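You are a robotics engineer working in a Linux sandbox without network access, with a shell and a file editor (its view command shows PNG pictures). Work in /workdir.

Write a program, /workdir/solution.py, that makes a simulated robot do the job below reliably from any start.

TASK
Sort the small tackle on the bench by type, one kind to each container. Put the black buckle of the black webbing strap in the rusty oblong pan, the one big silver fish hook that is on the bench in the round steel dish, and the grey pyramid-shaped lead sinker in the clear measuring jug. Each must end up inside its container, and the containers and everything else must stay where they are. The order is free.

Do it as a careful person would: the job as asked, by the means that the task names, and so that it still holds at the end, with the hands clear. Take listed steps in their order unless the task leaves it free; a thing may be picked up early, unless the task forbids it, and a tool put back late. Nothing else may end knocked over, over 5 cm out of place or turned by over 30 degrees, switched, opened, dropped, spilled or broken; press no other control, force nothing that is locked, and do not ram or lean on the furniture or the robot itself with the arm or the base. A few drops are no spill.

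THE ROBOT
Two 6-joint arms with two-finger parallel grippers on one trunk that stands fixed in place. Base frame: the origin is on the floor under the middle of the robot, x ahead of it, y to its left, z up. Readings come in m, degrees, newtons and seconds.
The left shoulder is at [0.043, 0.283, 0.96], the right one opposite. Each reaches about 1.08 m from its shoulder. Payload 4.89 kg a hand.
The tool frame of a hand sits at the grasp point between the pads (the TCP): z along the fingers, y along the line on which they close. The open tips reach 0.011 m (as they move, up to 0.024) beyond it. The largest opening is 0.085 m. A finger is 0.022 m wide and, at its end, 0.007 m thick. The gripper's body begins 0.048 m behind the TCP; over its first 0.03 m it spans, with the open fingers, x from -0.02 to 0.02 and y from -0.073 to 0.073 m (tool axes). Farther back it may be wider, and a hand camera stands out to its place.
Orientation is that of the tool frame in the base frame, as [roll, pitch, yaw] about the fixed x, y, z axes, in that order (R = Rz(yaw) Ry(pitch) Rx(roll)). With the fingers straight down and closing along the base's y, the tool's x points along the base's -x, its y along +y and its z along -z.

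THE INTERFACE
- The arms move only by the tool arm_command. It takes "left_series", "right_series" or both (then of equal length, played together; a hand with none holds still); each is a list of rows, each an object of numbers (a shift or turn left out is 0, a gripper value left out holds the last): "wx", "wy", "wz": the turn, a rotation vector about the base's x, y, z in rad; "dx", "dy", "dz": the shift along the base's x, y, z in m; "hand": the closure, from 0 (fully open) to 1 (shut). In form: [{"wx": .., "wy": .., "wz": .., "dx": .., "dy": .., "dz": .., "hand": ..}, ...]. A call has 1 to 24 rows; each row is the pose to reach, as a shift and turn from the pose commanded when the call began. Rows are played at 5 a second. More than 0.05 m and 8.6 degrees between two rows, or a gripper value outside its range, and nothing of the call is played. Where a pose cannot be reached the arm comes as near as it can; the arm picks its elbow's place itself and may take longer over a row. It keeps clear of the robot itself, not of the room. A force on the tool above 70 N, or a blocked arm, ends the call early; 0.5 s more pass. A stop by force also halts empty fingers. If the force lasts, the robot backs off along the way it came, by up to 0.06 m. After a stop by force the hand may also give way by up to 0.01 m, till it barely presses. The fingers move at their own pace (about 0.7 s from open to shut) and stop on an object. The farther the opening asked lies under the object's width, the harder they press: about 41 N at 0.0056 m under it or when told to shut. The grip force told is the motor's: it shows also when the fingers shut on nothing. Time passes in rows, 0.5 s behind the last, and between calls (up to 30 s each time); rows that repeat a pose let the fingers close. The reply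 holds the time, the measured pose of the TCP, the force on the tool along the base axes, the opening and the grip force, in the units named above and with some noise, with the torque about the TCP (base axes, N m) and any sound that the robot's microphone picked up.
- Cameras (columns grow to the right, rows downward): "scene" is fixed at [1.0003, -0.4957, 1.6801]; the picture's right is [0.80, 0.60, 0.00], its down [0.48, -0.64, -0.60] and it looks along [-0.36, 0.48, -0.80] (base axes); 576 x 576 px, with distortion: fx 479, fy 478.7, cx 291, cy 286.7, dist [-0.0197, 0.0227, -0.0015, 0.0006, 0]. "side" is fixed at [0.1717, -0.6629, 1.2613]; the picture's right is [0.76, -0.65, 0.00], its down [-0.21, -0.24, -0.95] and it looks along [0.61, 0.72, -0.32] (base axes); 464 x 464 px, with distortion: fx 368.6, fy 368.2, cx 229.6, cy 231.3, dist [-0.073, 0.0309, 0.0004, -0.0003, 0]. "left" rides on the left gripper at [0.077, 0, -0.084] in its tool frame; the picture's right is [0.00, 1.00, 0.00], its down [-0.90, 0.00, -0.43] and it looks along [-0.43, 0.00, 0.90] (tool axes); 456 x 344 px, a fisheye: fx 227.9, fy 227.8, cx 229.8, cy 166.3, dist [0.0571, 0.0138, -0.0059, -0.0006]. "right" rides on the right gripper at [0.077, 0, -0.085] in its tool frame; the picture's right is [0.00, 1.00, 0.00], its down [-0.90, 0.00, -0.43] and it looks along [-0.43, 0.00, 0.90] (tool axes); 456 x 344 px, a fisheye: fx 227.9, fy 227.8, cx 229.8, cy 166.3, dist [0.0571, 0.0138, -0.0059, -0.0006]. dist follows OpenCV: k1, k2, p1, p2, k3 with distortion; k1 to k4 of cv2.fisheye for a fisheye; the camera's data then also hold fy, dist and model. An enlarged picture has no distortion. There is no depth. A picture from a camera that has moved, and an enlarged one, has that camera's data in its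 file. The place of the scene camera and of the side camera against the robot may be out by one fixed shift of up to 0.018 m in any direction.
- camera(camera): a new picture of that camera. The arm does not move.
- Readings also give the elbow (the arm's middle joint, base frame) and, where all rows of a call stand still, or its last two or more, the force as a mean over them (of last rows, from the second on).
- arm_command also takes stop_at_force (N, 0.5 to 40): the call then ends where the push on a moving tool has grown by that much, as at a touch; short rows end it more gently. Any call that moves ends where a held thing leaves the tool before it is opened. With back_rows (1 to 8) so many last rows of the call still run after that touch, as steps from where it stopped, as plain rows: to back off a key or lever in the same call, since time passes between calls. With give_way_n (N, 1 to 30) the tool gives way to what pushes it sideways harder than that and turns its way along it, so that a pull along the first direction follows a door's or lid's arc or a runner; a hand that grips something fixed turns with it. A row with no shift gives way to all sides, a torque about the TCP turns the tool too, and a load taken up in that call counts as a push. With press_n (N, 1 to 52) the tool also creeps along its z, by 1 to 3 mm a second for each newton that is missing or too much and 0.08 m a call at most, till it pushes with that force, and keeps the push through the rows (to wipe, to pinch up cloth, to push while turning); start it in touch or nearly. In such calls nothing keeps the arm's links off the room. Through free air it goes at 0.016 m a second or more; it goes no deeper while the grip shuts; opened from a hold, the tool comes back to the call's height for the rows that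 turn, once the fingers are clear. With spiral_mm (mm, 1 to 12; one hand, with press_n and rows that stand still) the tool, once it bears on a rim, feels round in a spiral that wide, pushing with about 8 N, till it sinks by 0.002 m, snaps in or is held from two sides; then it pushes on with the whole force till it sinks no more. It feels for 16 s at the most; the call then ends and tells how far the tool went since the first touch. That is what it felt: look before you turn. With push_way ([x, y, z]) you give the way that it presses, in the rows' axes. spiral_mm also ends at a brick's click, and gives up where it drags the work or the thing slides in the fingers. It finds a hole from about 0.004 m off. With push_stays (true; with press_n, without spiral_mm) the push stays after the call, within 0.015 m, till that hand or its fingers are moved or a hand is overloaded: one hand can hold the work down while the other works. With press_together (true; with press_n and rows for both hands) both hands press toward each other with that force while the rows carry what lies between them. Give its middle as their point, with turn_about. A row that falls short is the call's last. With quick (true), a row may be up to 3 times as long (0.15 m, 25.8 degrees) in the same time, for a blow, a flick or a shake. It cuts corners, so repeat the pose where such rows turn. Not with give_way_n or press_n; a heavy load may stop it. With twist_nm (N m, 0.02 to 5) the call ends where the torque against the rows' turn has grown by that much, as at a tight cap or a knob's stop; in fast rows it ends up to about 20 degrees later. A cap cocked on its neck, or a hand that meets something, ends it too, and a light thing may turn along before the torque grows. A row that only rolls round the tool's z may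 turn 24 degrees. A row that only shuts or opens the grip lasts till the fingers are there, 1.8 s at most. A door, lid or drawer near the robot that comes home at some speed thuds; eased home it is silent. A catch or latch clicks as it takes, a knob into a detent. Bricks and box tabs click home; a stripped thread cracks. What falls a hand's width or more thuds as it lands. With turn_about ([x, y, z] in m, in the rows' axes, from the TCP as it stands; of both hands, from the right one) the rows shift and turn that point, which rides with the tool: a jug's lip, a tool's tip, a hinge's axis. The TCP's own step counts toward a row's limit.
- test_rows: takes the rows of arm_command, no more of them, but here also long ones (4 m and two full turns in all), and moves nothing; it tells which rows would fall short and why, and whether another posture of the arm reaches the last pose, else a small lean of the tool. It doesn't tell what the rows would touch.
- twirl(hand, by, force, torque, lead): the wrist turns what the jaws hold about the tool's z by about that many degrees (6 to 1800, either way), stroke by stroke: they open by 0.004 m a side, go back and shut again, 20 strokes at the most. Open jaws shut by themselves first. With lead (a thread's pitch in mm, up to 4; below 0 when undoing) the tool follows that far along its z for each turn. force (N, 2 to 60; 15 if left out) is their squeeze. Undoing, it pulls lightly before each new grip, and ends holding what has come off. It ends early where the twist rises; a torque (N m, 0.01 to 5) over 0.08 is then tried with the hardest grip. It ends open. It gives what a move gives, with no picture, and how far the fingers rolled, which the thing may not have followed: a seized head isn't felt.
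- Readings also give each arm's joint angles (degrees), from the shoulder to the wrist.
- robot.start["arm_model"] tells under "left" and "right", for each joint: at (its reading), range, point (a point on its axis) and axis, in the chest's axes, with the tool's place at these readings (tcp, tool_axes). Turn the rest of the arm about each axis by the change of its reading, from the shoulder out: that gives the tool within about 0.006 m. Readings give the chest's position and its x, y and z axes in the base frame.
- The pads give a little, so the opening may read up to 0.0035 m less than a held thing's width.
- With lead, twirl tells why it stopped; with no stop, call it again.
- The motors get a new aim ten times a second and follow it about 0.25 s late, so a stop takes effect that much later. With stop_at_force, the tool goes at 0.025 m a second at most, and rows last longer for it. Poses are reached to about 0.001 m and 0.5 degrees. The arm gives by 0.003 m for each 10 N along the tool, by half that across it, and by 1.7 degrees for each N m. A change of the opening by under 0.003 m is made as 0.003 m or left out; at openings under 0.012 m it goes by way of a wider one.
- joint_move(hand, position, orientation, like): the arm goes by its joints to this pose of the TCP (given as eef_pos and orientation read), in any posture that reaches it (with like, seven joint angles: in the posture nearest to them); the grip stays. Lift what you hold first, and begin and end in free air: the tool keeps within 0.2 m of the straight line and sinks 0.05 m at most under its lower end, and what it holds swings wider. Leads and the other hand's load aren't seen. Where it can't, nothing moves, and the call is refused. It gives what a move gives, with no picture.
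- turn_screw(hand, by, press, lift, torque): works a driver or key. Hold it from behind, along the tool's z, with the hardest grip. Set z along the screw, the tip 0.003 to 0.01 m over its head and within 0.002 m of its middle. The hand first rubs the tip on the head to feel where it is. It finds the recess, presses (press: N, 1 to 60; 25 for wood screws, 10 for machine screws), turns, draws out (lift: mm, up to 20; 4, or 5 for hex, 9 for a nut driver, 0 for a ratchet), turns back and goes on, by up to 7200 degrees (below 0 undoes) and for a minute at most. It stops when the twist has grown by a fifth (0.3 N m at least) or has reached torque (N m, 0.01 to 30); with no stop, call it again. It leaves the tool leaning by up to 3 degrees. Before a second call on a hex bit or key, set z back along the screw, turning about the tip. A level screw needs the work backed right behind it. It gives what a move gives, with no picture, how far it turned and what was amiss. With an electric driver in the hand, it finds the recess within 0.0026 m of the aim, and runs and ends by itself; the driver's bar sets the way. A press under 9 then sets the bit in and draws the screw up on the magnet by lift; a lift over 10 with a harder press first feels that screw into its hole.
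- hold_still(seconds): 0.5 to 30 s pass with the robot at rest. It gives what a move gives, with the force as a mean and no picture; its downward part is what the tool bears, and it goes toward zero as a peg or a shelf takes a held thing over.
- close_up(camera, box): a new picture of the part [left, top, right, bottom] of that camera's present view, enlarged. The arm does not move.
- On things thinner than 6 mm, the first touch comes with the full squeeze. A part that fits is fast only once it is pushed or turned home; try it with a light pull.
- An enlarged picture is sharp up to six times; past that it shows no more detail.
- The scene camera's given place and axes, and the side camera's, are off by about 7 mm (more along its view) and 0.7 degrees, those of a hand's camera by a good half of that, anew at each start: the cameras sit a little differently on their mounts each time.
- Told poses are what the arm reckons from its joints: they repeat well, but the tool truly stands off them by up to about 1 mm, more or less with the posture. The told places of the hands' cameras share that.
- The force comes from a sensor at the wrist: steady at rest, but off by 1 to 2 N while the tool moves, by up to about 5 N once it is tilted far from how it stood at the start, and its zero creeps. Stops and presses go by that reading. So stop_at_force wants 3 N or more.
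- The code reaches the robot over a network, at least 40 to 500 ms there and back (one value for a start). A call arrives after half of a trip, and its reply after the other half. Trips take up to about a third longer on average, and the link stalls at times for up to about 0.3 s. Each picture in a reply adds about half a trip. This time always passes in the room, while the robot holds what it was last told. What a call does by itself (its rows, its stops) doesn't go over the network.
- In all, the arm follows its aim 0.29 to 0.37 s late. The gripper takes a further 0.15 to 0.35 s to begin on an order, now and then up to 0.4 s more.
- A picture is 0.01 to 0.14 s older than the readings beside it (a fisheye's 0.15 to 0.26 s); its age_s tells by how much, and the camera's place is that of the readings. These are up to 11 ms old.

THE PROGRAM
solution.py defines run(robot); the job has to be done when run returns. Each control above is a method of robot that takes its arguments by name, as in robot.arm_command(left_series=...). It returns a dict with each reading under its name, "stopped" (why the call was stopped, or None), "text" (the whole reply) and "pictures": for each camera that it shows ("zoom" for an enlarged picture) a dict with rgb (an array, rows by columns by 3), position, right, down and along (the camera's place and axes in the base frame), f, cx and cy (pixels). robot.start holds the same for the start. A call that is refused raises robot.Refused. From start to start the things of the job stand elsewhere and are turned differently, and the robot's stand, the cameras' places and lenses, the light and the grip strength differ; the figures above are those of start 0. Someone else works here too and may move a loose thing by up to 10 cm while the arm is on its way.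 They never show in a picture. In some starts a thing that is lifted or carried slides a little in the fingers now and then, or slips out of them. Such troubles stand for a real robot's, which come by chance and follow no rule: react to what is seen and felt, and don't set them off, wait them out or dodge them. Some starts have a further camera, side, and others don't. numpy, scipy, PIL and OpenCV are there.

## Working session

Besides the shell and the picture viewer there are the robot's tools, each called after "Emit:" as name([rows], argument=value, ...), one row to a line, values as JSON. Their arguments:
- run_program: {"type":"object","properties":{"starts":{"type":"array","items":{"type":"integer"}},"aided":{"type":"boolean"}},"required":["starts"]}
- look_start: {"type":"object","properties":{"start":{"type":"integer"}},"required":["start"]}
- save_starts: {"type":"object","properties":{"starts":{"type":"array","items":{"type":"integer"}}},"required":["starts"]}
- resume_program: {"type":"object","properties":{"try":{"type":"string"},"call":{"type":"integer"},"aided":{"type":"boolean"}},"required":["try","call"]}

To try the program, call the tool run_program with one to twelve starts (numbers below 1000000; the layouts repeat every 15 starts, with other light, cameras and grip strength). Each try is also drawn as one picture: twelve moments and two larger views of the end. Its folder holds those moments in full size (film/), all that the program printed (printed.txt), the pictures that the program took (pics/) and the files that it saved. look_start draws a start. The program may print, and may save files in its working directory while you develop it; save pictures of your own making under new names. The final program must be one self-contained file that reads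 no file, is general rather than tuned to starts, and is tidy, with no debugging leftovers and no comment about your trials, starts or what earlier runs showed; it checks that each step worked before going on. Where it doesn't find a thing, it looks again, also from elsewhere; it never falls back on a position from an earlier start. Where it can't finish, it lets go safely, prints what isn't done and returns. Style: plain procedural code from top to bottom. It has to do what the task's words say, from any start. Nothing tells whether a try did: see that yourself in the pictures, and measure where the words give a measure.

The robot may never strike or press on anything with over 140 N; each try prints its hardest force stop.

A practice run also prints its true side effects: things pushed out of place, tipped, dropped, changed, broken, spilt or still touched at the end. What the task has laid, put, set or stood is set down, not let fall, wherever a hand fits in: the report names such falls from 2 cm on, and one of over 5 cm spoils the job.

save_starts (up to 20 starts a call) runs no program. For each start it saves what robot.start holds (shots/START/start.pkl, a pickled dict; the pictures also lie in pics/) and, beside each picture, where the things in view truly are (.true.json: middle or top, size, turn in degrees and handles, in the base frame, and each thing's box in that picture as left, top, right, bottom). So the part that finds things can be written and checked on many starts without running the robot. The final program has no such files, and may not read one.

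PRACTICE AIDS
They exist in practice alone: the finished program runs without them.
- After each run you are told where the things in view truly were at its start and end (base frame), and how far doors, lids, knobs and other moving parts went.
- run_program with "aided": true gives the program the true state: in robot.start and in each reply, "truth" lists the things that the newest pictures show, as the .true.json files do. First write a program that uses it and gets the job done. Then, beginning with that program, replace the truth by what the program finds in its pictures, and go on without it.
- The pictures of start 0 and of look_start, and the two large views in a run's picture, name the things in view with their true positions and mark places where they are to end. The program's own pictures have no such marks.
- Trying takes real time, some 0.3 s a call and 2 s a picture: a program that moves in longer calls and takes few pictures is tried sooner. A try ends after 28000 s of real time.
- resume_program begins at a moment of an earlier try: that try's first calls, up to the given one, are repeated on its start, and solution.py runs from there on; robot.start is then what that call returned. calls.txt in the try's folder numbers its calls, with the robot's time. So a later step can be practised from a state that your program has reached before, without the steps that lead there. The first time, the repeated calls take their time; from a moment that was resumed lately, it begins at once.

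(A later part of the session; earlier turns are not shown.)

```bash
cd /workdir; ls -R runs/002_start0; cat runs/002_start0/calls.txt; head -c 5000 runs/002_start0/printed.txt
```

```text
runs/002_start0:
calls.txt
film
film.png
log.pkl
pics
printed.txt
solution.py

runs/002_start0/film:
00_0s.png
01_0s.png
02_7s.png
03_7s.png
04_13s.png
05_13s.png
06_21s.png
07_21s.png
08_29s.png
09_29s.png
10_30s.png
11_30s.png

runs/002_start0/pics:
000_left.json
000_left.png
000_right.json
000_right.png
000_scene.json
000_scene.png
000_side.json
000_side.png
001_zoom.json
001_zoom.png
002_zoom.json
002_zoom.png
003_zoom.json
003_zoom.png
004_zoom.json
004_zoom.png
008_left.json
008_left.png
009_zoom.json
009_zoom.png
011_left.json
011_left.png
012_zoom.json
012_zoom.png
015_left.json
015_left.png
016_zoom.json
016_zoom.png
020_right.json
020_right.png
021_zoom.json
021_zoom.png
022_zoom.json
022_zoom.png
024_zoom.json
024_zoom.png
027_zoom.json
027_zoom.png
1 0.2 s close_up
2 0.8 s close_up
3 1.2 s close_up
4 1.7 s close_up
5 4.1 s arm_command
6 6.9 s arm_command
7 7.3 s camera
8 7.8 s close_up
9 10.4 s arm_command
10 10.8 s camera
11 11.3 s close_up
12 13.4 s arm_command
13 13.8 s camera
14 14.3 s close_up
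15 18.2 s arm_command
16 21.2 s arm_command
17 21.5 s camera
18 22.0 s close_up
19 22.5 s close_up
20 25.0 s arm_command
21 25.4 s close_up
22 28.9 s arm_command
23 29.4 s close_up
dict_keys(['stopped', 'text', 'clock', 'left_eef_pos', 'left_orientation', 'left_ft_force', 'left_moment', 'left_finger_gap', 'left_gripper_force', 'left_joint angles', 'left_elbow', 'right_eef_pos', 'right_orientation', 'right_ft_force', 'right_moment', 'right_finger_gap', 'right_gripper_force', 'right_joint angles', 'right_elbow', 'chest position', 'chest axes', 'truth', 'pictures', 'arm_model'])
[{'name': 'strap buckle', 'centre': [0.652, 0.255, 0.801], 'size': [0.027, 0.025, 0.005], 'yaw': -46.0, 'tilt': 0, 'foot_top_z': [0.799, 0.804]}, {'name': 'rusty loaf pan', 'centre': [0.655, -0.231, 0.826], 'size': [0.222, 0.108, 0.059], 'yaw': -175.0, 'tilt': 0, 'foot_top_z': [0.796, 0.855]}, {'name': 'big fishing hook', 'centre': [0.713, 0.153, 0.798], 'size': [0.071, 0.034, 0.005], 'yaw': -143.0, 'tilt': 0, 'foot_top_z': [0.795, 0.801]}, {'name': 'steel parts dish', 'centre': [0.888, 0.227, 0.819], 'size': [0.153, 0.149, 0.045], 'yaw': 180.0, 'tilt': 0, 'foot_top_z': [0.796, 0.841]}, {'name': 'small lead pyramid sinker', 'centre': [0.569, 0.031, 0.806], 'size': [0.021, 0.052, 0.025], 'yaw': 6.0, 'tilt': 4, 'foot_top_z': [0.792, 0.82]}, {'name': 'measuring jug', 'centre': [0.889, -0.248, 0.869], 'size': [0.173, 0.12, 0.145], 'yaw': -11.0, 'tilt': 0, 'foot_top_z': [0.796, 0.941], 'handles': [[0.968, -0.263, 0.876]]}, {'name': 'black webbing strap', 'centre': [0.68, 0.238, 0.8], 'corners': [[0.734, 0.23, 0.803], [0.621, 0.3, 0.797], [0.608, 0.287, 0.797], [0.718, 0.203, 0.802]], 'top_z': 0.814, 'own_corners': [[0.621, 0.3, 0.797], [0.608, 0.287, 0.797], [0.657, 0.237, 0.798], [0.661, 0.219, 0.798]],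 'lies_open': 0.88}]
5.99 times; it has an f, cx and cy of its own {'position': array([ 1.0003, -0.4957,  1.6801]), 'right': array([0.8006, 0.5992, 0.    ]), 'down': array([ 0.4807, -0.6423, -0.597 ]), 'along': array([-0.3577,  0.478 , -0.8022]), 'f': 2870.6, 'cx': -119.9, 'cy': 592.1, 'age_s': 0.107, 'rgb': (576, 576, 3)} ['stopped', 'text', '5.99 times; it has an f, cx and cy of its own', 'truth', 'pictures']
5.99 times; it has an f, cx and cy of its own {'position': array([ 1.0003, -0.4957,  1.6801]), 'right': array([0.8006, 0.5992, 0.    ]), 'down': array([ 0.4807, -0.6423, -0.597 ]), 'along': array([-0.3577,  0.478 , -0.8022]), 'f': 2870.6, 'cx': -113.7, 'cy': 363.8, 'age_s': 0.106, 'rgb': (576, 576, 3)} ['stopped', 'text', '5.99 times; it has an f, cx and cy of its own', 'truth', 'pictures']
5.99 times; it has an f, cx and cy of its own {'position': array([ 1.0003, -0.4957,  1.6801]), 'right': array([0.8006, 0.5992, 0.    ]), 'down': array([ 0.4807, -0.6423, -0.597 ]), 'along': array([-0.3577,  0.478 , -0.8022]), 'f': 2870.6, 'cx': 366.1, 'cy': 352.1, 'age_s': 0.109, 'rgb': (576, 576, 3)} ['stopped', 'text', '5.99 times; it has an f, cx and cy of its own', 'truth', 'pictures']
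2.76 times; it has an f, cx and cy of its own {'position': array([ 0.1717, -0.6629,  1.2613]), 'right': array([ 0.7627, -0.6468,  0.    ]), 'down': array([-0.2055, -0.2423, -0.9482]), 'along': array([ 0.6133,  0.7231, -0.3177]), 'f': 1018.5, 'cx': 476.3, 'cy': 642.1, 'age_s': 0.114, 'rgb': (464, 464, 3)} ['stopped', 'text', '2.76 times; it has an f, cx and cy of its own', 'truth', 'pictures']
clock: 4.1
left_eef_pos: [0.5106, 0.2304, 1.2101]
left_orientation: [-180.0, 0.0, -180.0]
left_ft_force: [-0.2, -0.2, 0.2]
left_moment: [0.01, -0.04, 0.02]
left_finger_gap: 0.0852
left_gripper_force: 0.0
left_joint angles: [6.9, -2.1, 0.0, 82.3, 80.1, 90.0, 6.9]
left_elbow: [0.0431, 0.415, 1.385]
right_eef_pos: [0.4999, -0.3496, 1.2003]
right_orientation: [179.9, 0.2, -180.0]
right_ft_force: [0.6, 0.5, 0.6]
right_moment: [-0.09, 0.09, -0.01]
right_finger_gap: 0.0168
right_gripper_force: 0.2
right_joint angles: [-8.5, -8.6, 0.0, 89.5, 81.2, 89.8, -8.5]
right_elbow: [-0.0021, -0.4039, 1.38]
right joints allow a turn about the tool's z of: [180.0, -160.0]
chest position: [0.0001, -0.0001, 0.9601]
chest axes: [[1.0, -0.0001, 0.0], [0.0001, 1.0, 0.0], [0.0, 0.0, 1.0]] []
clock: 6.9
left_eef_pos: [0.652, 0.2553, 0.9208]
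left_orientation: [-180.0, -0.1, -180.0]
left_ft_force: [-0.5, -0.3, 0.1]
left_moment: [0.04, -0.09, 0.0]
left_finger_gap: 0.0852
left_gripper_force: 0.0
left_joint angles: [2.9, 21.8, 0.0, 97.4, 119.2, 90.0, 2.9]
left_elbow: [0.218, 0.405, 1.3551]
right_eef_pos: [0.4998, -0.3495, 1.2002]
right_orientation: [-179.9, 0.3, 180.0]
right_ft_force: [0.1, 0.7, 0.7]
right_moment: [-0.1, 0.04, 0.0]
right_finger_gap: 0.0168
right_gripper_force: 0.1
right_joint angles: [-8.4, -8.6, 0.0, 89.6, 81.3, 90.0, -8.4]
right_elbow: [-0.0021, -0.4039, 1.38]
left joints allow a turn about the tool's z of: [170.0, -170.0]
chest position: [0.0001, -0.0001, 0.9601]
chest axes: [[1.0, -0.0001, 0.0], [0.0001, 1.0, 0.0], [0.0, 0.0, 1.0]] []
3.59 times; it has an f, cx and cy of its own {'position': array([0.5762, 0.2554, 1.005 ]), 'right': array([9.e-04, 1.e+00, 6.e-04]), 'down': array([ 0.9021, -0.0011,  0.4315]), 'along': array([ 4.315e-01,  2.000e-04, -9.021e-01]), 
```

View /workdir/runs/002_start0/film.png

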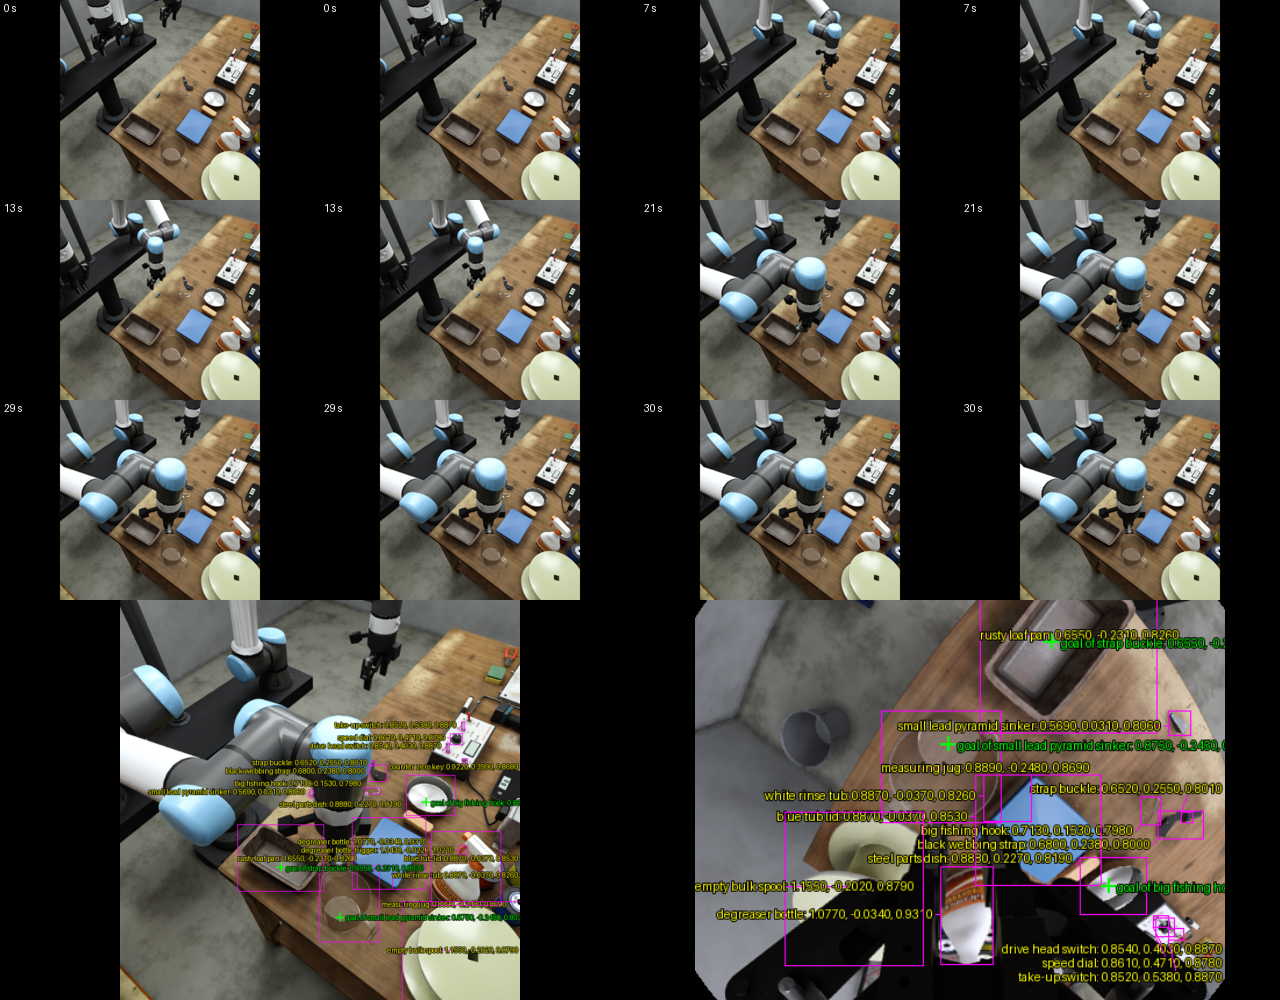

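```bash
cd /workdir; cat > mont.py <<'EOF'
import sys, numpy as np
from PIL import Image, ImageDraw
def mont(files, out, cols=3, w=None, labels=None):
    ims=[Image.open(f).convert('RGB') if isinstance(f,str) else Image.fromarray(f).convert('RGB') for f in files]
    if w: ims=[i.resize((w,int(i.height*w/i.width)),Image.LANCZOS) for i in ims]
    W=max(i.width for i in ims); H=max(i.height for i in ims)
    rows=(len(ims)+cols-1)//cols
    M=Image.new('RGB',(W*cols,H*rows))
    d=ImageDraw.Draw(M)
    for k,i in enumerate(ims):
        M.paste(i,(k%cols*W,k//cols*H))
        l=labels[k] if labels else (files[k][-28:] if isinstance(files[k],str) else str(k))
        d.text((k%cols*W+3,k//cols*H+3),l,fill=(255,255,0))
    M.save(out)
if __name__=='__main__':
    mont(sys.argv[4:],sys.argv[1],int(sys.argv[2]),int(sys.argv[3]) or None)
EOF
P=runs/002_start0/pics; python3 mont.py tmp/a.png 3 456 $P/001_zoom.png $P/002_zoom.png $P/003_zoom.png $P/008_left.png $P/011_left.png $P/015_left.png $P/009_zoom.png $P/012_zoom.png $P/016_zoom.png; python3 mont.py tmp/b.png 3 464 $P/004_zoom.png $P/020_right.png $P/021_zoom.png $P/022_zoom.png $P/024_zoom.png $P/027_zoom.png; cat $P/008_left.json; echo; cat $P/009_zoom.json; echo; cat $P/021_zoom.json; file $P/009_zoom.png
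```

```text
{"position": [0.5763, 0.2554, 1.0049], "right": [0.0009, 1.0, 0.0006], "down": [0.9021, -0.0011, 0.4314], "along": [0.4314, 0.0001, -0.9021], "f": 227.9, "cx": 229.8, "cy": 166.3, "fy": 227.8, "dist": [0.0571, 0.0138, -0.0059, -0.0006], "model": "fisheye", "age_s": 0.187}
{"position": [0.5762, 0.2554, 1.005], "right": [0.0009, 1.0, 0.0006], "down": [0.9021, -0.0011, 0.4315], "along": [0.4315, 0.0002, -0.9021], "f": 819.1, "cx": 230.9, "cy": 310.8, "age_s": 0.176}
{"position": [0.763, -0.2479, 1.203], "right": [-0.0004, 1.0, -0.0003], "down": [0.9, 0.0004, 0.4359], "along": [0.4359, -0.0001, -0.9], "f": 591.8, "cx": 230.2, "cy": 291.7, "age_s": 0.239}bash: file: command not found
```

View /workdir/tmp/a.png

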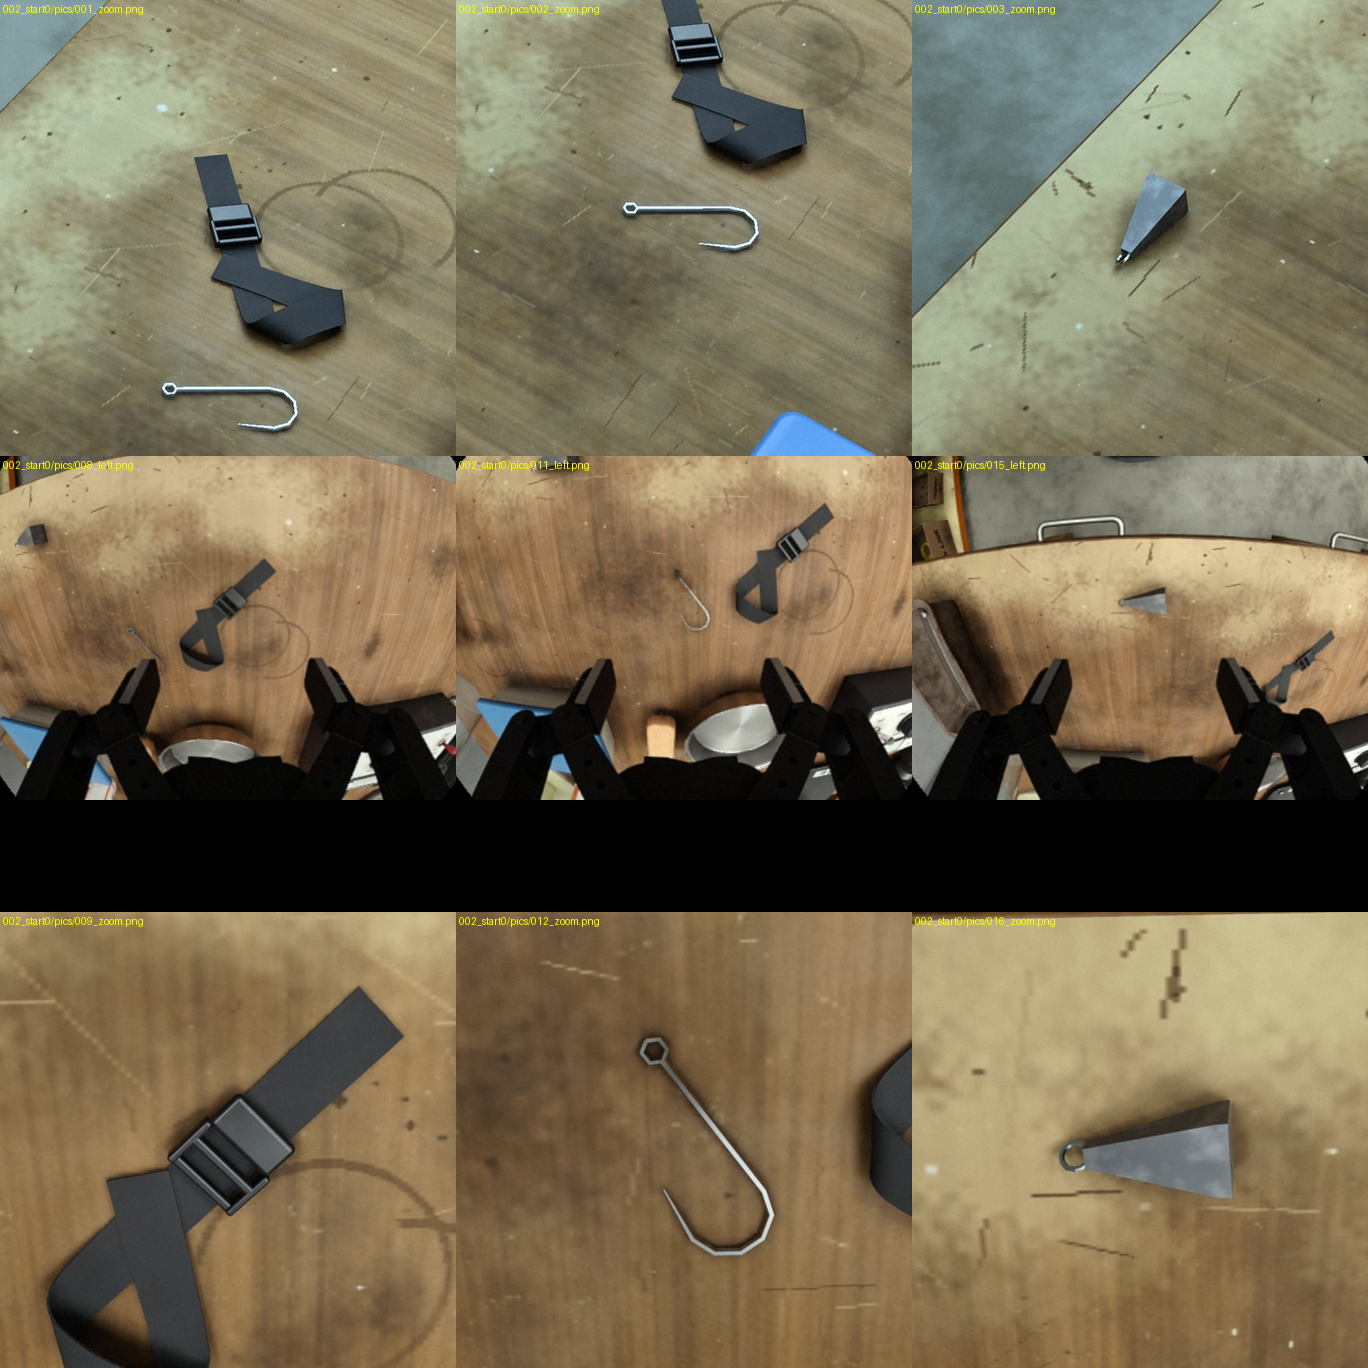

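View /workdir/tmp/b.png

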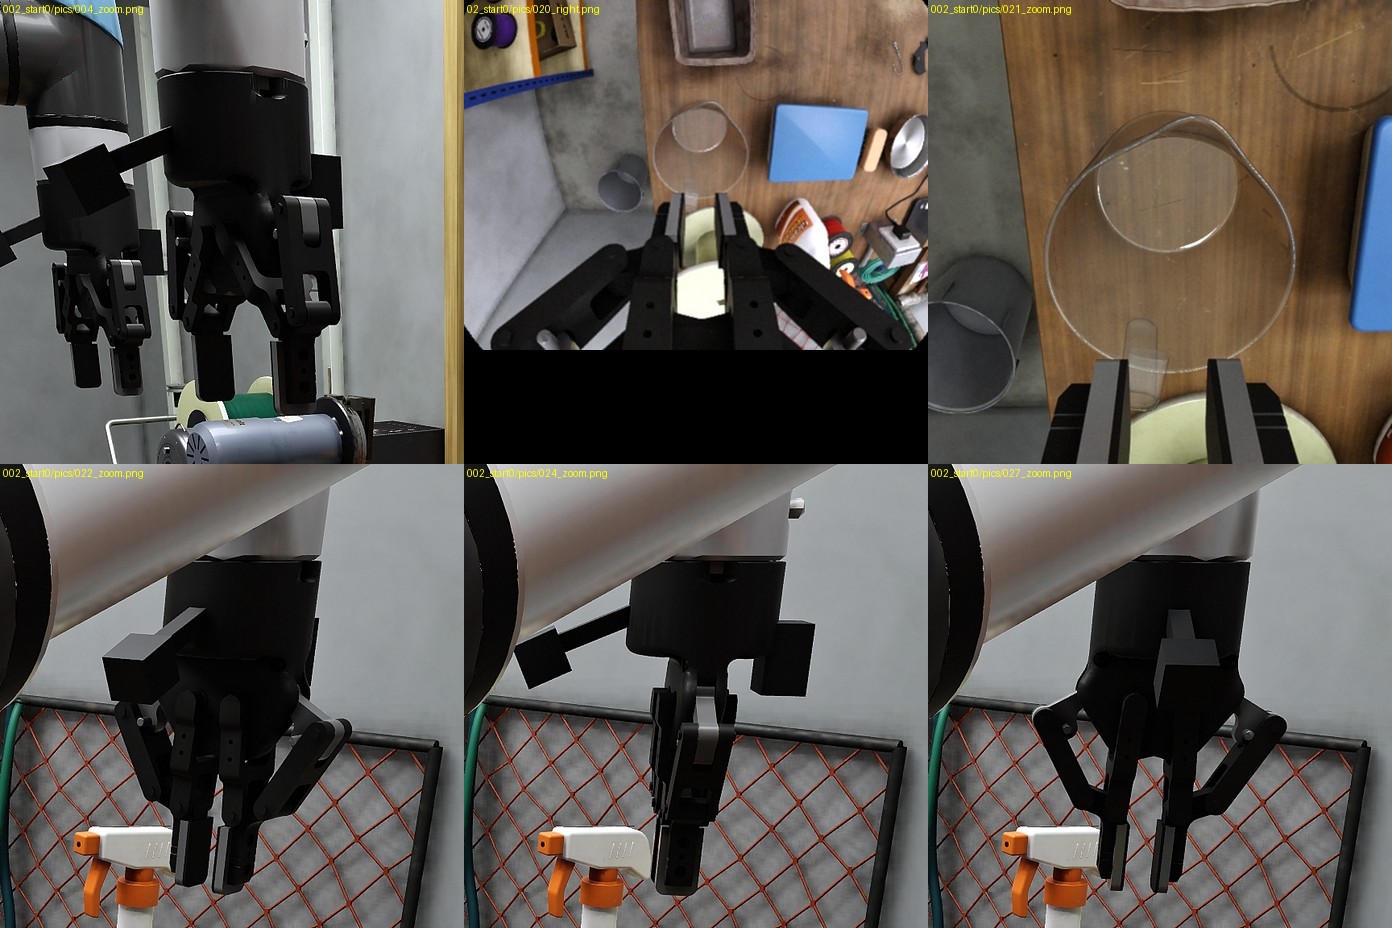

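```bash
cd /workdir; cat > base_aided.py <<'EOF'
import numpy as np, pickle, json
from scipy.spatial.transform import Rotation as Rot

DOWN = np.diag([-1.0, 1.0, -1.0])
S = {}
def rz(a): return Rot.from_euler('z', a, degrees=True).as_matrix()
def ry(a): return Rot.from_euler('y', a, degrees=True).as_matrix()
def note(r):
    if 'left_eef_pos' in r: S['r'] = r
    for t in r.get('truth', []): S.setdefault('T', {})[t['name']] = t
    return r
def pose(h):
    r = S['r']
    return np.array(r[h+'_eef_pos']), Rot.from_euler('xyz', r[h+'_orientation'], degrees=True).as_matrix()
def show(h, tag):
    r = S['r']
    print(f"{tag}: t={r['clock']} p={r[h+'_eef_pos']} o={r[h+'_orientation']} F={r[h+'_ft_force']} M={r[h+'_moment']} gap={r[h+'_finger_gap']} gf={r[h+'_gripper_force']} stop={r['stopped']}", [k for k in r if k not in S['keys']])
def move(h, p, R=None, gap=None, step=0.035, tag='move', **kw):
    p0, R0 = pose(h)
    if R is None: R = R0
    d = np.array(p) - p0; w = Rot.from_matrix(R @ R0.T).as_rotvec()
    n = max(1, int(np.ceil(max(np.linalg.norm(d)/step, np.degrees(np.linalg.norm(w))/8))))
    ts = [i/n for i in range(1, n+1)] + [1.0]
    t0 = 0
    while ts:
        rows = []
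        for t in ts[:24]:
            row = dict(zip(('dx','dy','dz','wx','wy','wz'), map(float, np.r_[d*(t-t0), w*(t-t0)])))
            if gap is not None: row['hand'] = float(1-gap/0.085)
            rows.append(row)
        t0 = ts[:24][-1]; ts = ts[24:]
        r = note(S['robot'].arm_command(**{h+'_series': rows}, **kw))
        if r['stopped']: break
    show(h, tag)
    return r
def grip(h, gap, tag='grip', **kw):
    r = note(S['robot'].arm_command(**{h+'_series': [{'hand': float(1-gap/0.085)}]*2}, **kw))
    show(h, tag)
    return r
def tip(gap): return 0.011 + np.sqrt(0.057**2-(gap/2-0.0055)**2) - 0.0434
def proj(pic, p):
    d = np.array(p) - pic['position']
    x, y, z = d@pic['right'], d@pic['down'], d@pic['along']
    if pic.get('model') == 'fisheye':
        r = np.hypot(x, y); th = np.arctan2(r, z); k = pic['dist']
        td = th*(1+k[0]*th**2+k[1]*th**4+k[2]*th**6+k[3]*th**8)
        return pic['cx']+pic['f']*td*x/r, pic['cy']+pic['f']*td*y/r
    return pic['cx']+pic['f']*x/z, pic['cy']+pic['f']*y/z
def zoom(cam, p, half):
    robot = S['robot']
    pic = robot.start['pictures'][cam] if cam in ('scene', 'side') else note(robot.camera(camera=cam))['pictures'][cam]
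    u, v = proj(pic, p)
    H, W = pic['rgb'].shape[:2]
    u = np.clip(u, half, W-half); v = np.clip(v, half, H-half)
    return note(robot.close_up(camera=cam, box=[int(u-half), int(v-half), int(u+half), int(v+half)]))
def wrap(a, p=180): return (a+p/2) % p - p/2
def begin(robot):
    S['robot'] = robot; note(robot.start); S['keys'] = set(robot.start)
EOF
cat base_aided.py > solution.py; cat >> solution.py <<'EOF'

def pick(h, xy, yaw, z0, open_gap, width, lift=0.0007):
    R = rz(wrap(yaw))@DOWN
    move(h, [xy[0], xy[1], z0+0.12], R, open_gap)
    move(h, [xy[0], xy[1], z0+tip(open_gap)+0.008], R)
    r = move(h, [xy[0], xy[1], z0+tip(open_gap)-0.008], R, step=0.002, stop_at_force=4, tag='touch')
    print(r['text'])
    p, _ = pose(h)
    print('table by touch', p[2]-tip(open_gap), z0)
    move(h, p+[0,0,tip(width)-tip(open_gap)+lift], R)
    grip(h, 0)
    zoom(h, pose(h)[0]+[0,0,-0.02], 70)
    move(h, pose(h)[0]+[0,0,0.04], R, step=0.01)
    zoom(h, pose(h)[0]+[0,0,-0.02], 70)
    return R

def run(robot):
    begin(robot)
    T = dict(S['T'])
    z0 = T['rusty loaf pan']['foot_top_z'][0]
    move('right', [0.45, -0.5, 1.1], DOWN)
    # hook
    t = T['big fishing hook']; a = np.radians(t['yaw'])
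    xy = np.array(t['centre'][:2]) - 0.012*np.array([np.cos(a), np.sin(a)])
    R = pick('left', xy, t['yaw'], z0, 0.052, 0.032)
    move('left', pose('left')[0]+[0,0,0.05], R)
    zoom('side', pose('left')[0], 40)
    d = np.array(T['steel parts dish']['centre'])
    move('left', [d[0]-0.01, d[1], z0+0.10], R)
    move('left', [d[0]-0.01, d[1], z0+0.04], R)
    move('left', [d[0]-0.01, d[1], z0+0.015], R, step=0.003, stop_at_force=4, tag='touch')
    move('left', pose('left')[0]+[0,0,0.002], R)
    grip('left', 0.05)
    move('left', [d[0]-0.01, d[1], z0+0.10], R)
    zoom('left', d, 80)
    # buckle
    t = T['strap buckle']
    R = pick('left', t['centre'][:2], t['yaw'], z0, 0.045, 0.025)
    move('left', pose('left')[0]+[0,0,0.05], R)
    zoom('side', pose('left')[0]+[0,0,-0.05], 50)
    move('left', pose('left')[0]+[0,0,0.10], R)
    zoom('side', pose('left')[0]+[0,0,-0.05], 50)
    zoom('left', pose('left')[0]+[0,0,-0.04], 110)
    d = np.array(T['rusty loaf pan']['centre'])
    R = rz(wrap(T['rusty loaf pan']['yaw']))@DOWN
    move('left', [d[0], d[1], z0+0.17], R)
    zoom('side', pose('left')[0]+[0,0,-0.05], 70)
    move('left', [d[0], d[1], z0+0.05], R)
    move('left', [d[0], d[1], z0+0.015], R, step=0.003, stop_at_force=4, tag='touch')
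    move('left', pose('left')[0]+[0,0,0.002], R)
    grip('left', 0.04)
    move('left', [d[0], d[1], z0+0.17], R)
    zoom('left', d, 110)
    move('left', [0.5, 0.45, 1.1], DOWN)
    # sinker
    t = T['small lead pyramid sinker']; a = np.radians(t['yaw']+90)
    xy = np.array(t['centre'][:2]) + 0.008*np.array([np.cos(a), np.sin(a)])
    R = pick('right', xy, t['yaw']+90, z0, 0.045, 0.018, 0.002)
    move('right', pose('right')[0]+[0,0,0.14], R)
    zoom('side', pose('right')[0], 40)
    t = T['measuring jug']; a = np.radians(t['yaw'])
    d = np.array(t['centre'][:2]) - 0.0145*np.array([np.cos(a), np.sin(a)])
    R = rz(wrap(t['yaw']+90))@DOWN
    move('right', [d[0], d[1], z0+0.19], R)
    move('right', [d[0], d[1], z0+0.12], R)
    r = move('right', [d[0], d[1], z0+0.06], R, step=0.003, stop_at_force=3, tag='touch')
    zoom('side', pose('right')[0], 60)
    zoom('scene', pose('right')[0], 80)
    move('right', pose('right')[0]+[0,0,0.003], R)
    r = grip('right', 0.03)
    print(r['text'])
    move('right', [d[0], d[1], z0+0.22], R)
    zoom('right', [d[0], d[1], z0+0.05], 110)
EOF
```

```text
(no output)
```

Emit:
run_program(starts=[0], aided=true)

```text
start 0: the program ran to its end; ended at 109 s after 69 calls; force stops 0; side effects: loaf pan was pushed out of place; loaf pan is still touched; picture: runs/003_start0/film.png
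truly, at the start (base frame, m): strap buckle middle [0.652, 0.255, 0.801], turned -46.0 degrees; rusty loaf pan middle [0.655, -0.231, 0.826], turned -175.0 degrees; big fishing hook middle [0.713, 0.153, 0.798], turned -143.0 degrees; steel parts dish middle [0.888, 0.227, 0.819], turned 180.0 degrees; small lead pyramid sinker middle [0.569, 0.031, 0.806], turned 6.0 degrees; measuring jug middle [0.889, -0.248, 0.869], turned -11.0 degrees; black webbing strap middle [0.68, 0.238, 0.8], its own corners [[0.621, 0.3, 0.797], [0.608, 0.287, 0.797], [0.657, 0.237, 0.798], [0.661, 0.219, 0.798]], 88% lying open
truly, at the end (base frame, m): strap buckle middle [0.649, -0.028, 0.802], turned -19.0 degrees; rusty loaf pan middle [0.498, 0.45, 1.098], turned -180.0 degrees; big fishing hook middle [0.868, 0.221, 0.813], turned -142.0 degrees; steel parts dish middle [0.888, 0.227, 0.819], turned 180.0 degrees; small lead pyramid sinker middle [0.871, -0.234, 0.807], turned -97.0 degrees; measuring jug middle [0.89, -0.248, 0.869], turned -12.0 degrees; white plastic chip middle [0.421, 0.42, 1.075], turned -169.0 degrees; blue tub lid middle [0.887, -0.037, 0.853], turned -89.0 degrees; degreaser bottle trigger middle [1.043, -0.022, 1.021], turned to -0.0 degrees (shut 0.0, open 20.0); white rinse tub middle [0.887, -0.037, 0.826], turned -89.0 degrees; empty bulk spool middle [1.155, -0.202, 0.879], turned -69.0 degrees; degreaser bottle middle [1.077, -0.034, 0.931], turned -19.0 degrees; black webbing strap middle [0.658, -0.02, 0.803], its own corners [[0.602, -0.001, 0.797], [0.596, -0.018, 0.797], [0.637, 0.031, 0.797], [0.64, 0.035, 0.814]], 64% lying open; nail brush middle [0.905, 0.119, 0.813], turned -4.0 degrees; drive head switch middle [0.854, 0.403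, 0.887], turned to -0.0 degrees (shut 0.0, open 48.0); take-up switch middle [0.852, 0.538, 0.887], turned to -0.0 degrees (shut 0.0, open 48.0)
truly, parts that move: drive head switch turns from 0 (shut) to 48 (open) degrees: -0 at the start, -0 to -0 on the way, -0 at the end; counter zero key slides from 0 (shut) to 2 (open) mm: -0 at the start, -0 to -0 on the way, -0 at the end; tackle drawer slides from 0 (shut) to 320 (open) mm: 0 at the start, 0 to 0 on the way, 0 at the end; speed dial turns from 0 (shut) to 240 (open) degrees: 0 at the start, 0 to 0 on the way, 0 at the end; tool drawer slides from 0 (shut) to 320 (open) mm: 0 at the start, 0 to 0 on the way, 0 at the end; kitchen scale tare button slides from 0 (shut) to 2 (open) mm: -0 at the start, -0 to -0 on the way, -0 at the end; take-up switch turns from 0 (shut) to 48 (open) degrees: -0 at the start, -0 to -0 on the way, -0 at the end; power switch turns from 0 (shut) to 48 (open) degrees: -0 at the start, -0 to -0 on the way, -0 at the end
 M=[-0.02, 0.05, -0.02] gap=0.0187 gf=40.9 stop=None ["right joints allow a turn about the tool's z of"]
move: t=91.0 p=[0.5684, 0.0387, 1.0023] o=[180.0, 0.3, 96.0] F=[0.5, 0.2, -0.5] M=[-0.02, 0.06, -0.03] gap=0.0187 gf=40.4 stop=None ["right joints allow a turn about the tool's z of"]
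move: t=96.9 p=[0.8752, -0.2453, 0.9863] o=[179.8, -0.2, -101.1] F=[0.2, 0.2, -0.2] M=[-0.04, 0.03, -0.02] gap=0.0187 gf=40.6 stop=None ["right joints allow a turn about the tool's z of"]
move: t=98.7 p=[0.8745, -0.2455, 0.9157] o=[-179.8, 0.2, -100.7] F=[0.5, 0.4, -0.1] M=[-0.06, 0.08, 0.0] gap=0.0187 gf=40.8 stop=None ["right joints allow a turn about the tool's z of"]
touch: t=101.9 p=[0.8744, -0.2447, 0.8869] o=[-179.7, 0.1, -100.7] F=[-0.7, 0.3, 1.7] M=[-0.05, -0.07, 0.02] gap=0.0187 gf=40.9 stop=stopped in row 12 (right hand): the force on the tool changed by as much as was asked; the commanded pose now lies on the row's line, as far along as the tool got ["right joints allow a turn about the tool's z of", 'stopped in row 12 (right hand)']
move: t=104.3 p=[0.8742, -0.2448, 0.8897] o=[180.0, -0.2, -101.2] F=[0.0, 0.3, 0.3] M=[-0.03, 0.02, -0.02] gap=0.0187 gf=40.9 stop=None ["right joints allow a turn about the tool's z of"]
grip: t=106.0 p=[0.8742, -0.2448, 0.8901] o=[-179.9, -0.2, -101.2] F=[-0.4, 0.4, 1.1] M=[-0.03, 0.01, -0.01] gap=0.0293 gf=0.1 stop=None ['left_mean force', 'right_mean force', "right joints allow a turn about the tool's z of"]
clock: 106.0
left_eef_pos: [0.4996, 0.4497, 1.0994]
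left_orientation: [-180.0, -0.1, -179.7]
left_ft_force: [-0.6, 0.2, -1.2]
left_mean force: [-0.38, 0.2, -1.29]
left_moment: [-0.07, -0.09, -0.02]
left_finger_gap: 0.0377
left_gripper_force: 0.0
left_joint angles: [-21.6, -9.5, 0.0, 105.0, 95.4, 90.0, -21.3]
left_elbow: [-0.002, 0.3879, 1.379]
right_eef_pos: [0.8742, -0.2448, 0.8901]
right_orientation: [-179.9, -0.2, -101.2]
right_ft_force: [-0.4, 0.4, 1.1]
right_mean force: [-0.16, 0.3, 0.92]
right_moment: [-0.03, 0.01, -0.01]
right_finger_gap: 0.0293
right_gripper_force: 0.1
right_joint angles: [3.0, 53.0, 0.0, 49.4, 102.3, 90.2, -75.9]
right_elbow: [0.3981, -0.395, 1.216]
right joints allow a turn about the tool's z of: [250.0, -100.0]
chest position: [0.0001, -0.0001, 0.9601]
chest axes: [[1.0, 0.0, 0.0], [0.0, 1.0, 0.0], [0.0, 0.0, 1.0]]
move: t=108.0 p=[0.8745, -0.2453, 1.016] o=[179.6, 0.1, -101.2] F=[0.0, 0.0, 0.3] M=[0.0, -0.01, -0.02] gap=0.0295 gf=0.0 stop=None ["right joints allow a turn about the tool's z of"]
```

```bash
cd /workdir; grep -E '^(move|grip|touch|table)' runs/003_start0/printed.txt | sed 's/\["[a-z]* joints.*//; s/\[.left_mean.*//' | cut -c1-220; P=runs/003_start0/pics; ls $P/*zoom.png; python3 mont.py tmp/a.png 4 380 $P/*zoom.png
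```

```text
move: t=3.5 p=[0.4501, -0.5, 1.1001] o=[180.0, 0.0, -180.0] F=[0.4, 0.4, 0.5] M=[-0.06, 0.07, 0.0] gap=0.0852 gf=0.1 stop=None 
move: t=6.9 p=[0.7229, 0.1605, 0.9154] o=[179.7, 0.0, -143.1] F=[-0.8, -0.2, 0.0] M=[0.02, -0.12, 0.01] gap=0.0523 gf=0.0 stop=None 
move: t=8.7 p=[0.7223, 0.1601, 0.825] o=[-179.7, 0.1, -143.1] F=[0.0, 0.2, 0.8] M=[-0.05, 0.0, 0.0] gap=0.0523 gf=0.0 stop=None 
touch: t=11.0 p=[0.7229, 0.16, 0.8169] o=[-179.7, 0.1, -143.1] F=[-0.4, 0.0, 0.5] M=[0.02, -0.06, 0.0] gap=0.0523 gf=0.1 stop=stopped in row 7 (left hand): the force on the tool changed by as much as was asked; the comma
table by touch 0.7961140056029785 0.796
move: t=12.4 p=[0.7227, 0.1599, 0.8202] o=[179.8, 0.1, -142.6] F=[-0.3, 0.5, -0.1] M=[-0.1, -0.05, -0.01] gap=0.0523 gf=0.0 stop=None 
grip: t=14.4 p=[0.7227, 0.1599, 0.8202] o=[179.8, 0.1, -142.6] F=[-0.6, 0.3, 0.1] M=[-0.07, -0.09, -0.01] gap=0.0283 gf=40.7 stop=None 
move: t=17.6 p=[0.7226, 0.1597, 0.8605] o=[179.9, -0.4, -143.1] F=[-0.2, -0.2, -0.2] M=[0.03, -0.03, -0.02] gap=0.0283 gf=40.7 stop=None 
move: t=20.1 p=[0.7225, 0.16, 0.9108] o=[179.8, 0.1, -143.1] F=[0.0, 0.9, -0.2] M=[-0.14, -0.02, -0.02] gap=0.0283 gf=40.9 stop=None 
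move: t=22.8 p=[0.8779, 0.2272, 0.8957] o=[-179.7, 0.1, -143.2] F=[-0.7, -0.1, 0.0] M=[0.01, -0.11, -0.01] gap=0.0283 gf=40.9 stop=None 
move: t=24.3 p=[0.8786, 0.2265, 0.8356] o=[-179.9, -0.1, -142.8] F=[-0.1, 0.6, 0.0] M=[-0.11, -0.03, -0.02] gap=0.0283 gf=41.0 stop=None 
touch: t=25.8 p=[0.8784, 0.2269, 0.8352] o=[-179.9, -0.1, -142.8] F=[-0.1, -0.2, 0.7] M=[0.02, -0.01, -0.01] gap=0.0283 gf=40.6 stop=stopped in row 3 (left hand): the force on the tool changed by as much as was asked; th
move: t=27.2 p=[0.8782, 0.227, 0.8373] o=[-179.9, -0.2, -142.8] F=[0.4, 0.2, -0.1] M=[-0.04, 0.05, 0.0] gap=0.0283 gf=40.9 stop=None 
grip: t=29.2 p=[0.8782, 0.227, 0.8373] o=[-179.9, -0.1, -142.8] F=[0.1, 0.0, -0.1] M=[-0.02, 0.01, -0.01] gap=0.0504 gf=0.1 stop=None 
move: t=30.8 p=[0.8783, 0.2268, 0.8954] o=[-180.0, 0.3, -143.3] F=[0.1, -0.2, 0.0] M=[0.02, 0.0, -0.02] gap=0.0504 gf=0.1 stop=None 
move: t=35.2 p=[0.652, 0.2553, 0.9166] o=[179.7, 0.0, 134.0] F=[-0.3, 0.2, -0.3] M=[-0.03, -0.03, 0.01] gap=0.0451 gf=0.0 stop=None 
move: t=37.0 p=[0.6516, 0.2547, 0.8262] o=[179.9, -0.3, 134.1] F=[-0.7, 0.2, -0.1] M=[-0.04, -0.09, -0.01] gap=0.0451 gf=0.1 stop=None 
touch: t=39.3 p=[0.6522, 0.2547, 0.8182] o=[179.9, -0.2, 134.1] F=[0.2, 0.3, 0.5] M=[-0.06, 0.01, -0.01] gap=0.0451 gf=0.2 stop=stopped in row 7 (left hand): the force on the tool changed by as much as was asked; the com
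table by touch 0.7961941179650582 0.796
move: t=40.6 p=[0.6519, 0.2546, 0.8215] o=[-180.0, 0.3, 134.1] F=[-0.1, 0.5, -0.3] M=[-0.08, -0.02, 0.0] gap=0.0451 gf=0.1 stop=None 
grip: t=42.6 p=[0.6519, 0.2546, 0.8214] o=[-179.8, 0.2, 134.1] F=[-0.3, 0.1, 0.7] M=[0.0, -0.05, -0.01] gap=0.0247 gf=41.1 stop=None 
move: t=45.8 p=[0.652, 0.2549, 0.8611] o=[-179.8, 0.2, 134.1] F=[0.3, 0.2, 0.0] M=[-0.04, 0.03, -0.01] gap=0.0247 gf=40.7 stop=None 
move: t=48.4 p=[0.6522, 0.255, 0.9108] o=[-179.9, -0.3, 133.6] F=[-0.8, 0.2, -0.4] M=[-0.03, -0.12, -0.02] gap=0.0247 gf=41.0 stop=None 
move: t=50.8 p=[0.652, 0.255, 1.0112] o=[179.9, 0.0, 134.1] F=[-0.5, 0.4, -0.2] M=[-0.07, -0.09, -0.01] gap=0.0247 gf=40.3 stop=None 
move: t=55.0 p=[0.6539, -0.0657, 0.981] o=[179.4, 0.2, 167.7] F=[0.7, 0.2, -0.2] M=[-0.03, 0.1, 0.0] gap=0.0 gf=32.2 stop=stopped in row 10 (left hand): the held thing left the tool; the commanded pose is now the measure
move: t=58.2 p=[0.6545, -0.2312, 0.8461] o=[-180.0, 0.0, -174.9] F=[0.4, 1.1, -0.2] M=[-0.16, 0.06, 0.0] gap=0.0 gf=32.4 stop=None 
touch: t=61.0 p=[0.6551, -0.2304, 0.8241] o=[-180.0, 0.0, -174.9] F=[-0.3, 0.2, 1.2] M=[-0.02, -0.07, 0.0] gap=0.0 gf=30.6 stop=stopped in row 10 (left hand): the force on the tool changed by as much as was asked; the co
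move: t=62.3 p=[0.6557, -0.2315, 0.8261] o=[-179.9, 0.0, -174.9] F=[-0.7, -0.1, 0.4] M=[0.0, -0.14, 0.0] gap=0.0 gf=32.2 stop=None 
grip: t=64.3 p=[0.6557, -0.2314, 0.8261] o=[180.0, 0.0, -175.4] F=[0.0, -0.3, 0.5] M=[0.09, -0.04, -0.02] gap=0.0377 gf=0.0 stop=None 
move: t=66.3 p=[0.6546, -0.2306, 0.9656] o=[180.0, 0.0, -174.9] F=[-0.1, 0.3, -1.6] M=[-0.06, -0.02, -0.01] gap=0.0377 gf=0.0 stop=None 
move: t=72.7 p=[0.4995, 0.4499, 1.1004] o=[-179.9, -0.1, -179.7] F=[0.0, -0.1, -2.4] M=[0.01, -0.01, 0.01] gap=0.0377 gf=0.1 stop=None 
move: t=77.3 p=[0.5682, 0.0387, 0.9153] o=[-180.0, -0.2, 95.9] F=[0.8, -0.1, 1.1] M=[0.01, 0.09, 0.0] gap=0.0451 gf=0.0 stop=None 
move: t=79.0 p=[0.568, 0.0395, 0.8267] o=[179.8, 0.3, 96.0] F=[-0.1, 0.3, 0.8] M=[-0.05, -0.02, 0.01] gap=0.0451 gf=0.1 stop=None 
touch: t=81.4 p=[0.568, 0.0392, 0.8181] o=[-179.9, -0.1, 96.0] F=[-0.2, 0.0, 2.6] M=[-0.08, 0.0, 0.0] gap=0.0451 gf=0.1 stop=stopped in row 7 (right hand): the force on the tool changed by as much as was asked; the comma
table by touch 0.7960941179650582 0.796
move: t=82.8 p=[0.5682, 0.0389, 0.822] o=[-179.9, -0.2, 96.0] F=[0.3, 0.6, 0.5] M=[-0.08, 0.03, -0.01] gap=0.0451 gf=0.0 stop=None 
grip: t=84.9 p=[0.5681, 0.039, 0.8219] o=[179.9, 0.2, 96.0] F=[0.8, 0.0, 0.5] M=[0.02, 0.11, -0.02] gap=0.0187 gf=40.5 stop=None 
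move: t=88.1 p=[0.5687, 0.0383, 0.8623] o=[-179.9, -0.3, 96.0] F=[0.3, 0.1, -0.8] M=[-0.02, 0.05, -0.02] gap=0.0187 gf=40.9 stop=None 
move: t=91.0 p=[0.5684, 0.0387, 1.0023] o=[180.0, 0.3, 96.0] F=[0.5, 0.2, -0.5] M=[-0.02, 0.06, -0.03] gap=0.0187 gf=40.4 stop=None 
move: t=96.9 p=[0.8752, -0.2453, 0.9863] o=[179.8, -0.2, -101.1] F=[0.2, 0.2, -0.2] M=[-0.04, 0.03, -0.02] gap=0.0187 gf=40.6 stop=None 
move: t=98.7 p=[0.8745, -0.2455, 0.9157] o=[-179.8, 0.2, -100.7] F=[0.5, 0.4, -0.1] M=[-0.06, 0.08, 0.0] gap=0.0187 gf=40.8 stop=None 
touch: t=101.9 p=[0.8744, -0.2447, 0.8869] o=[-179.7, 0.1, -100.7] F=[-0.7, 0.3, 1.7] M=[-0.05, -0.07, 0.02] gap=0.0187 gf=40.9 stop=stopped in row 12 (right hand): the force on the tool changed by as much as was asked; 
move: t=104.3 p=[0.8742, -0.2448, 0.8897] o=[180.0, -0.2, -101.2] F=[0.0, 0.3, 0.3] M=[-0.03, 0.02, -0.02] gap=0.0187 gf=40.9 stop=None 
grip: t=106.0 p=[0.8742, -0.2448, 0.8901] o=[-179.9, -0.2, -101.2] F=[-0.4, 0.4, 1.1] M=[-0.03, 0.01, -0.01] gap=0.0293 gf=0.1 stop=None 
move: t=108.0 p=[0.8745, -0.2453, 1.016] o=[179.6, 0.1, -101.2] F=[0.0, 0.0, 0.3] M=[0.0, -0.01, -0.02] gap=0.0295 gf=0.0 stop=None 
runs/003_start0/pics/010_zoom.png
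runs/003_start0/pics/014_zoom.png
runs/003_start0/pics/016_zoom.png
runs/003_start0/pics/026_zoom.png
runs/003_start0/pics/035_zoom.png
runs/003_start0/pics/039_zoom.png
runs/003_start0/pics/041_zoom.png
runs/003_start0/pics/043_zoom.png
runs/003_start0/pics/046_zoom.png
runs/003_start0/pics/048_zoom.png
runs/003_start0/pics/057_zoom.png
runs/003_start0/pics/068_zoom.png
runs/003_start0/pics/071_zoom.png
runs/003_start0/pics/074_zoom.png
runs/003_start0/pics/079_zoom.png
runs/003_start0/pics/081_zoom.png
runs/003_start0/pics/087_zoom.png
```

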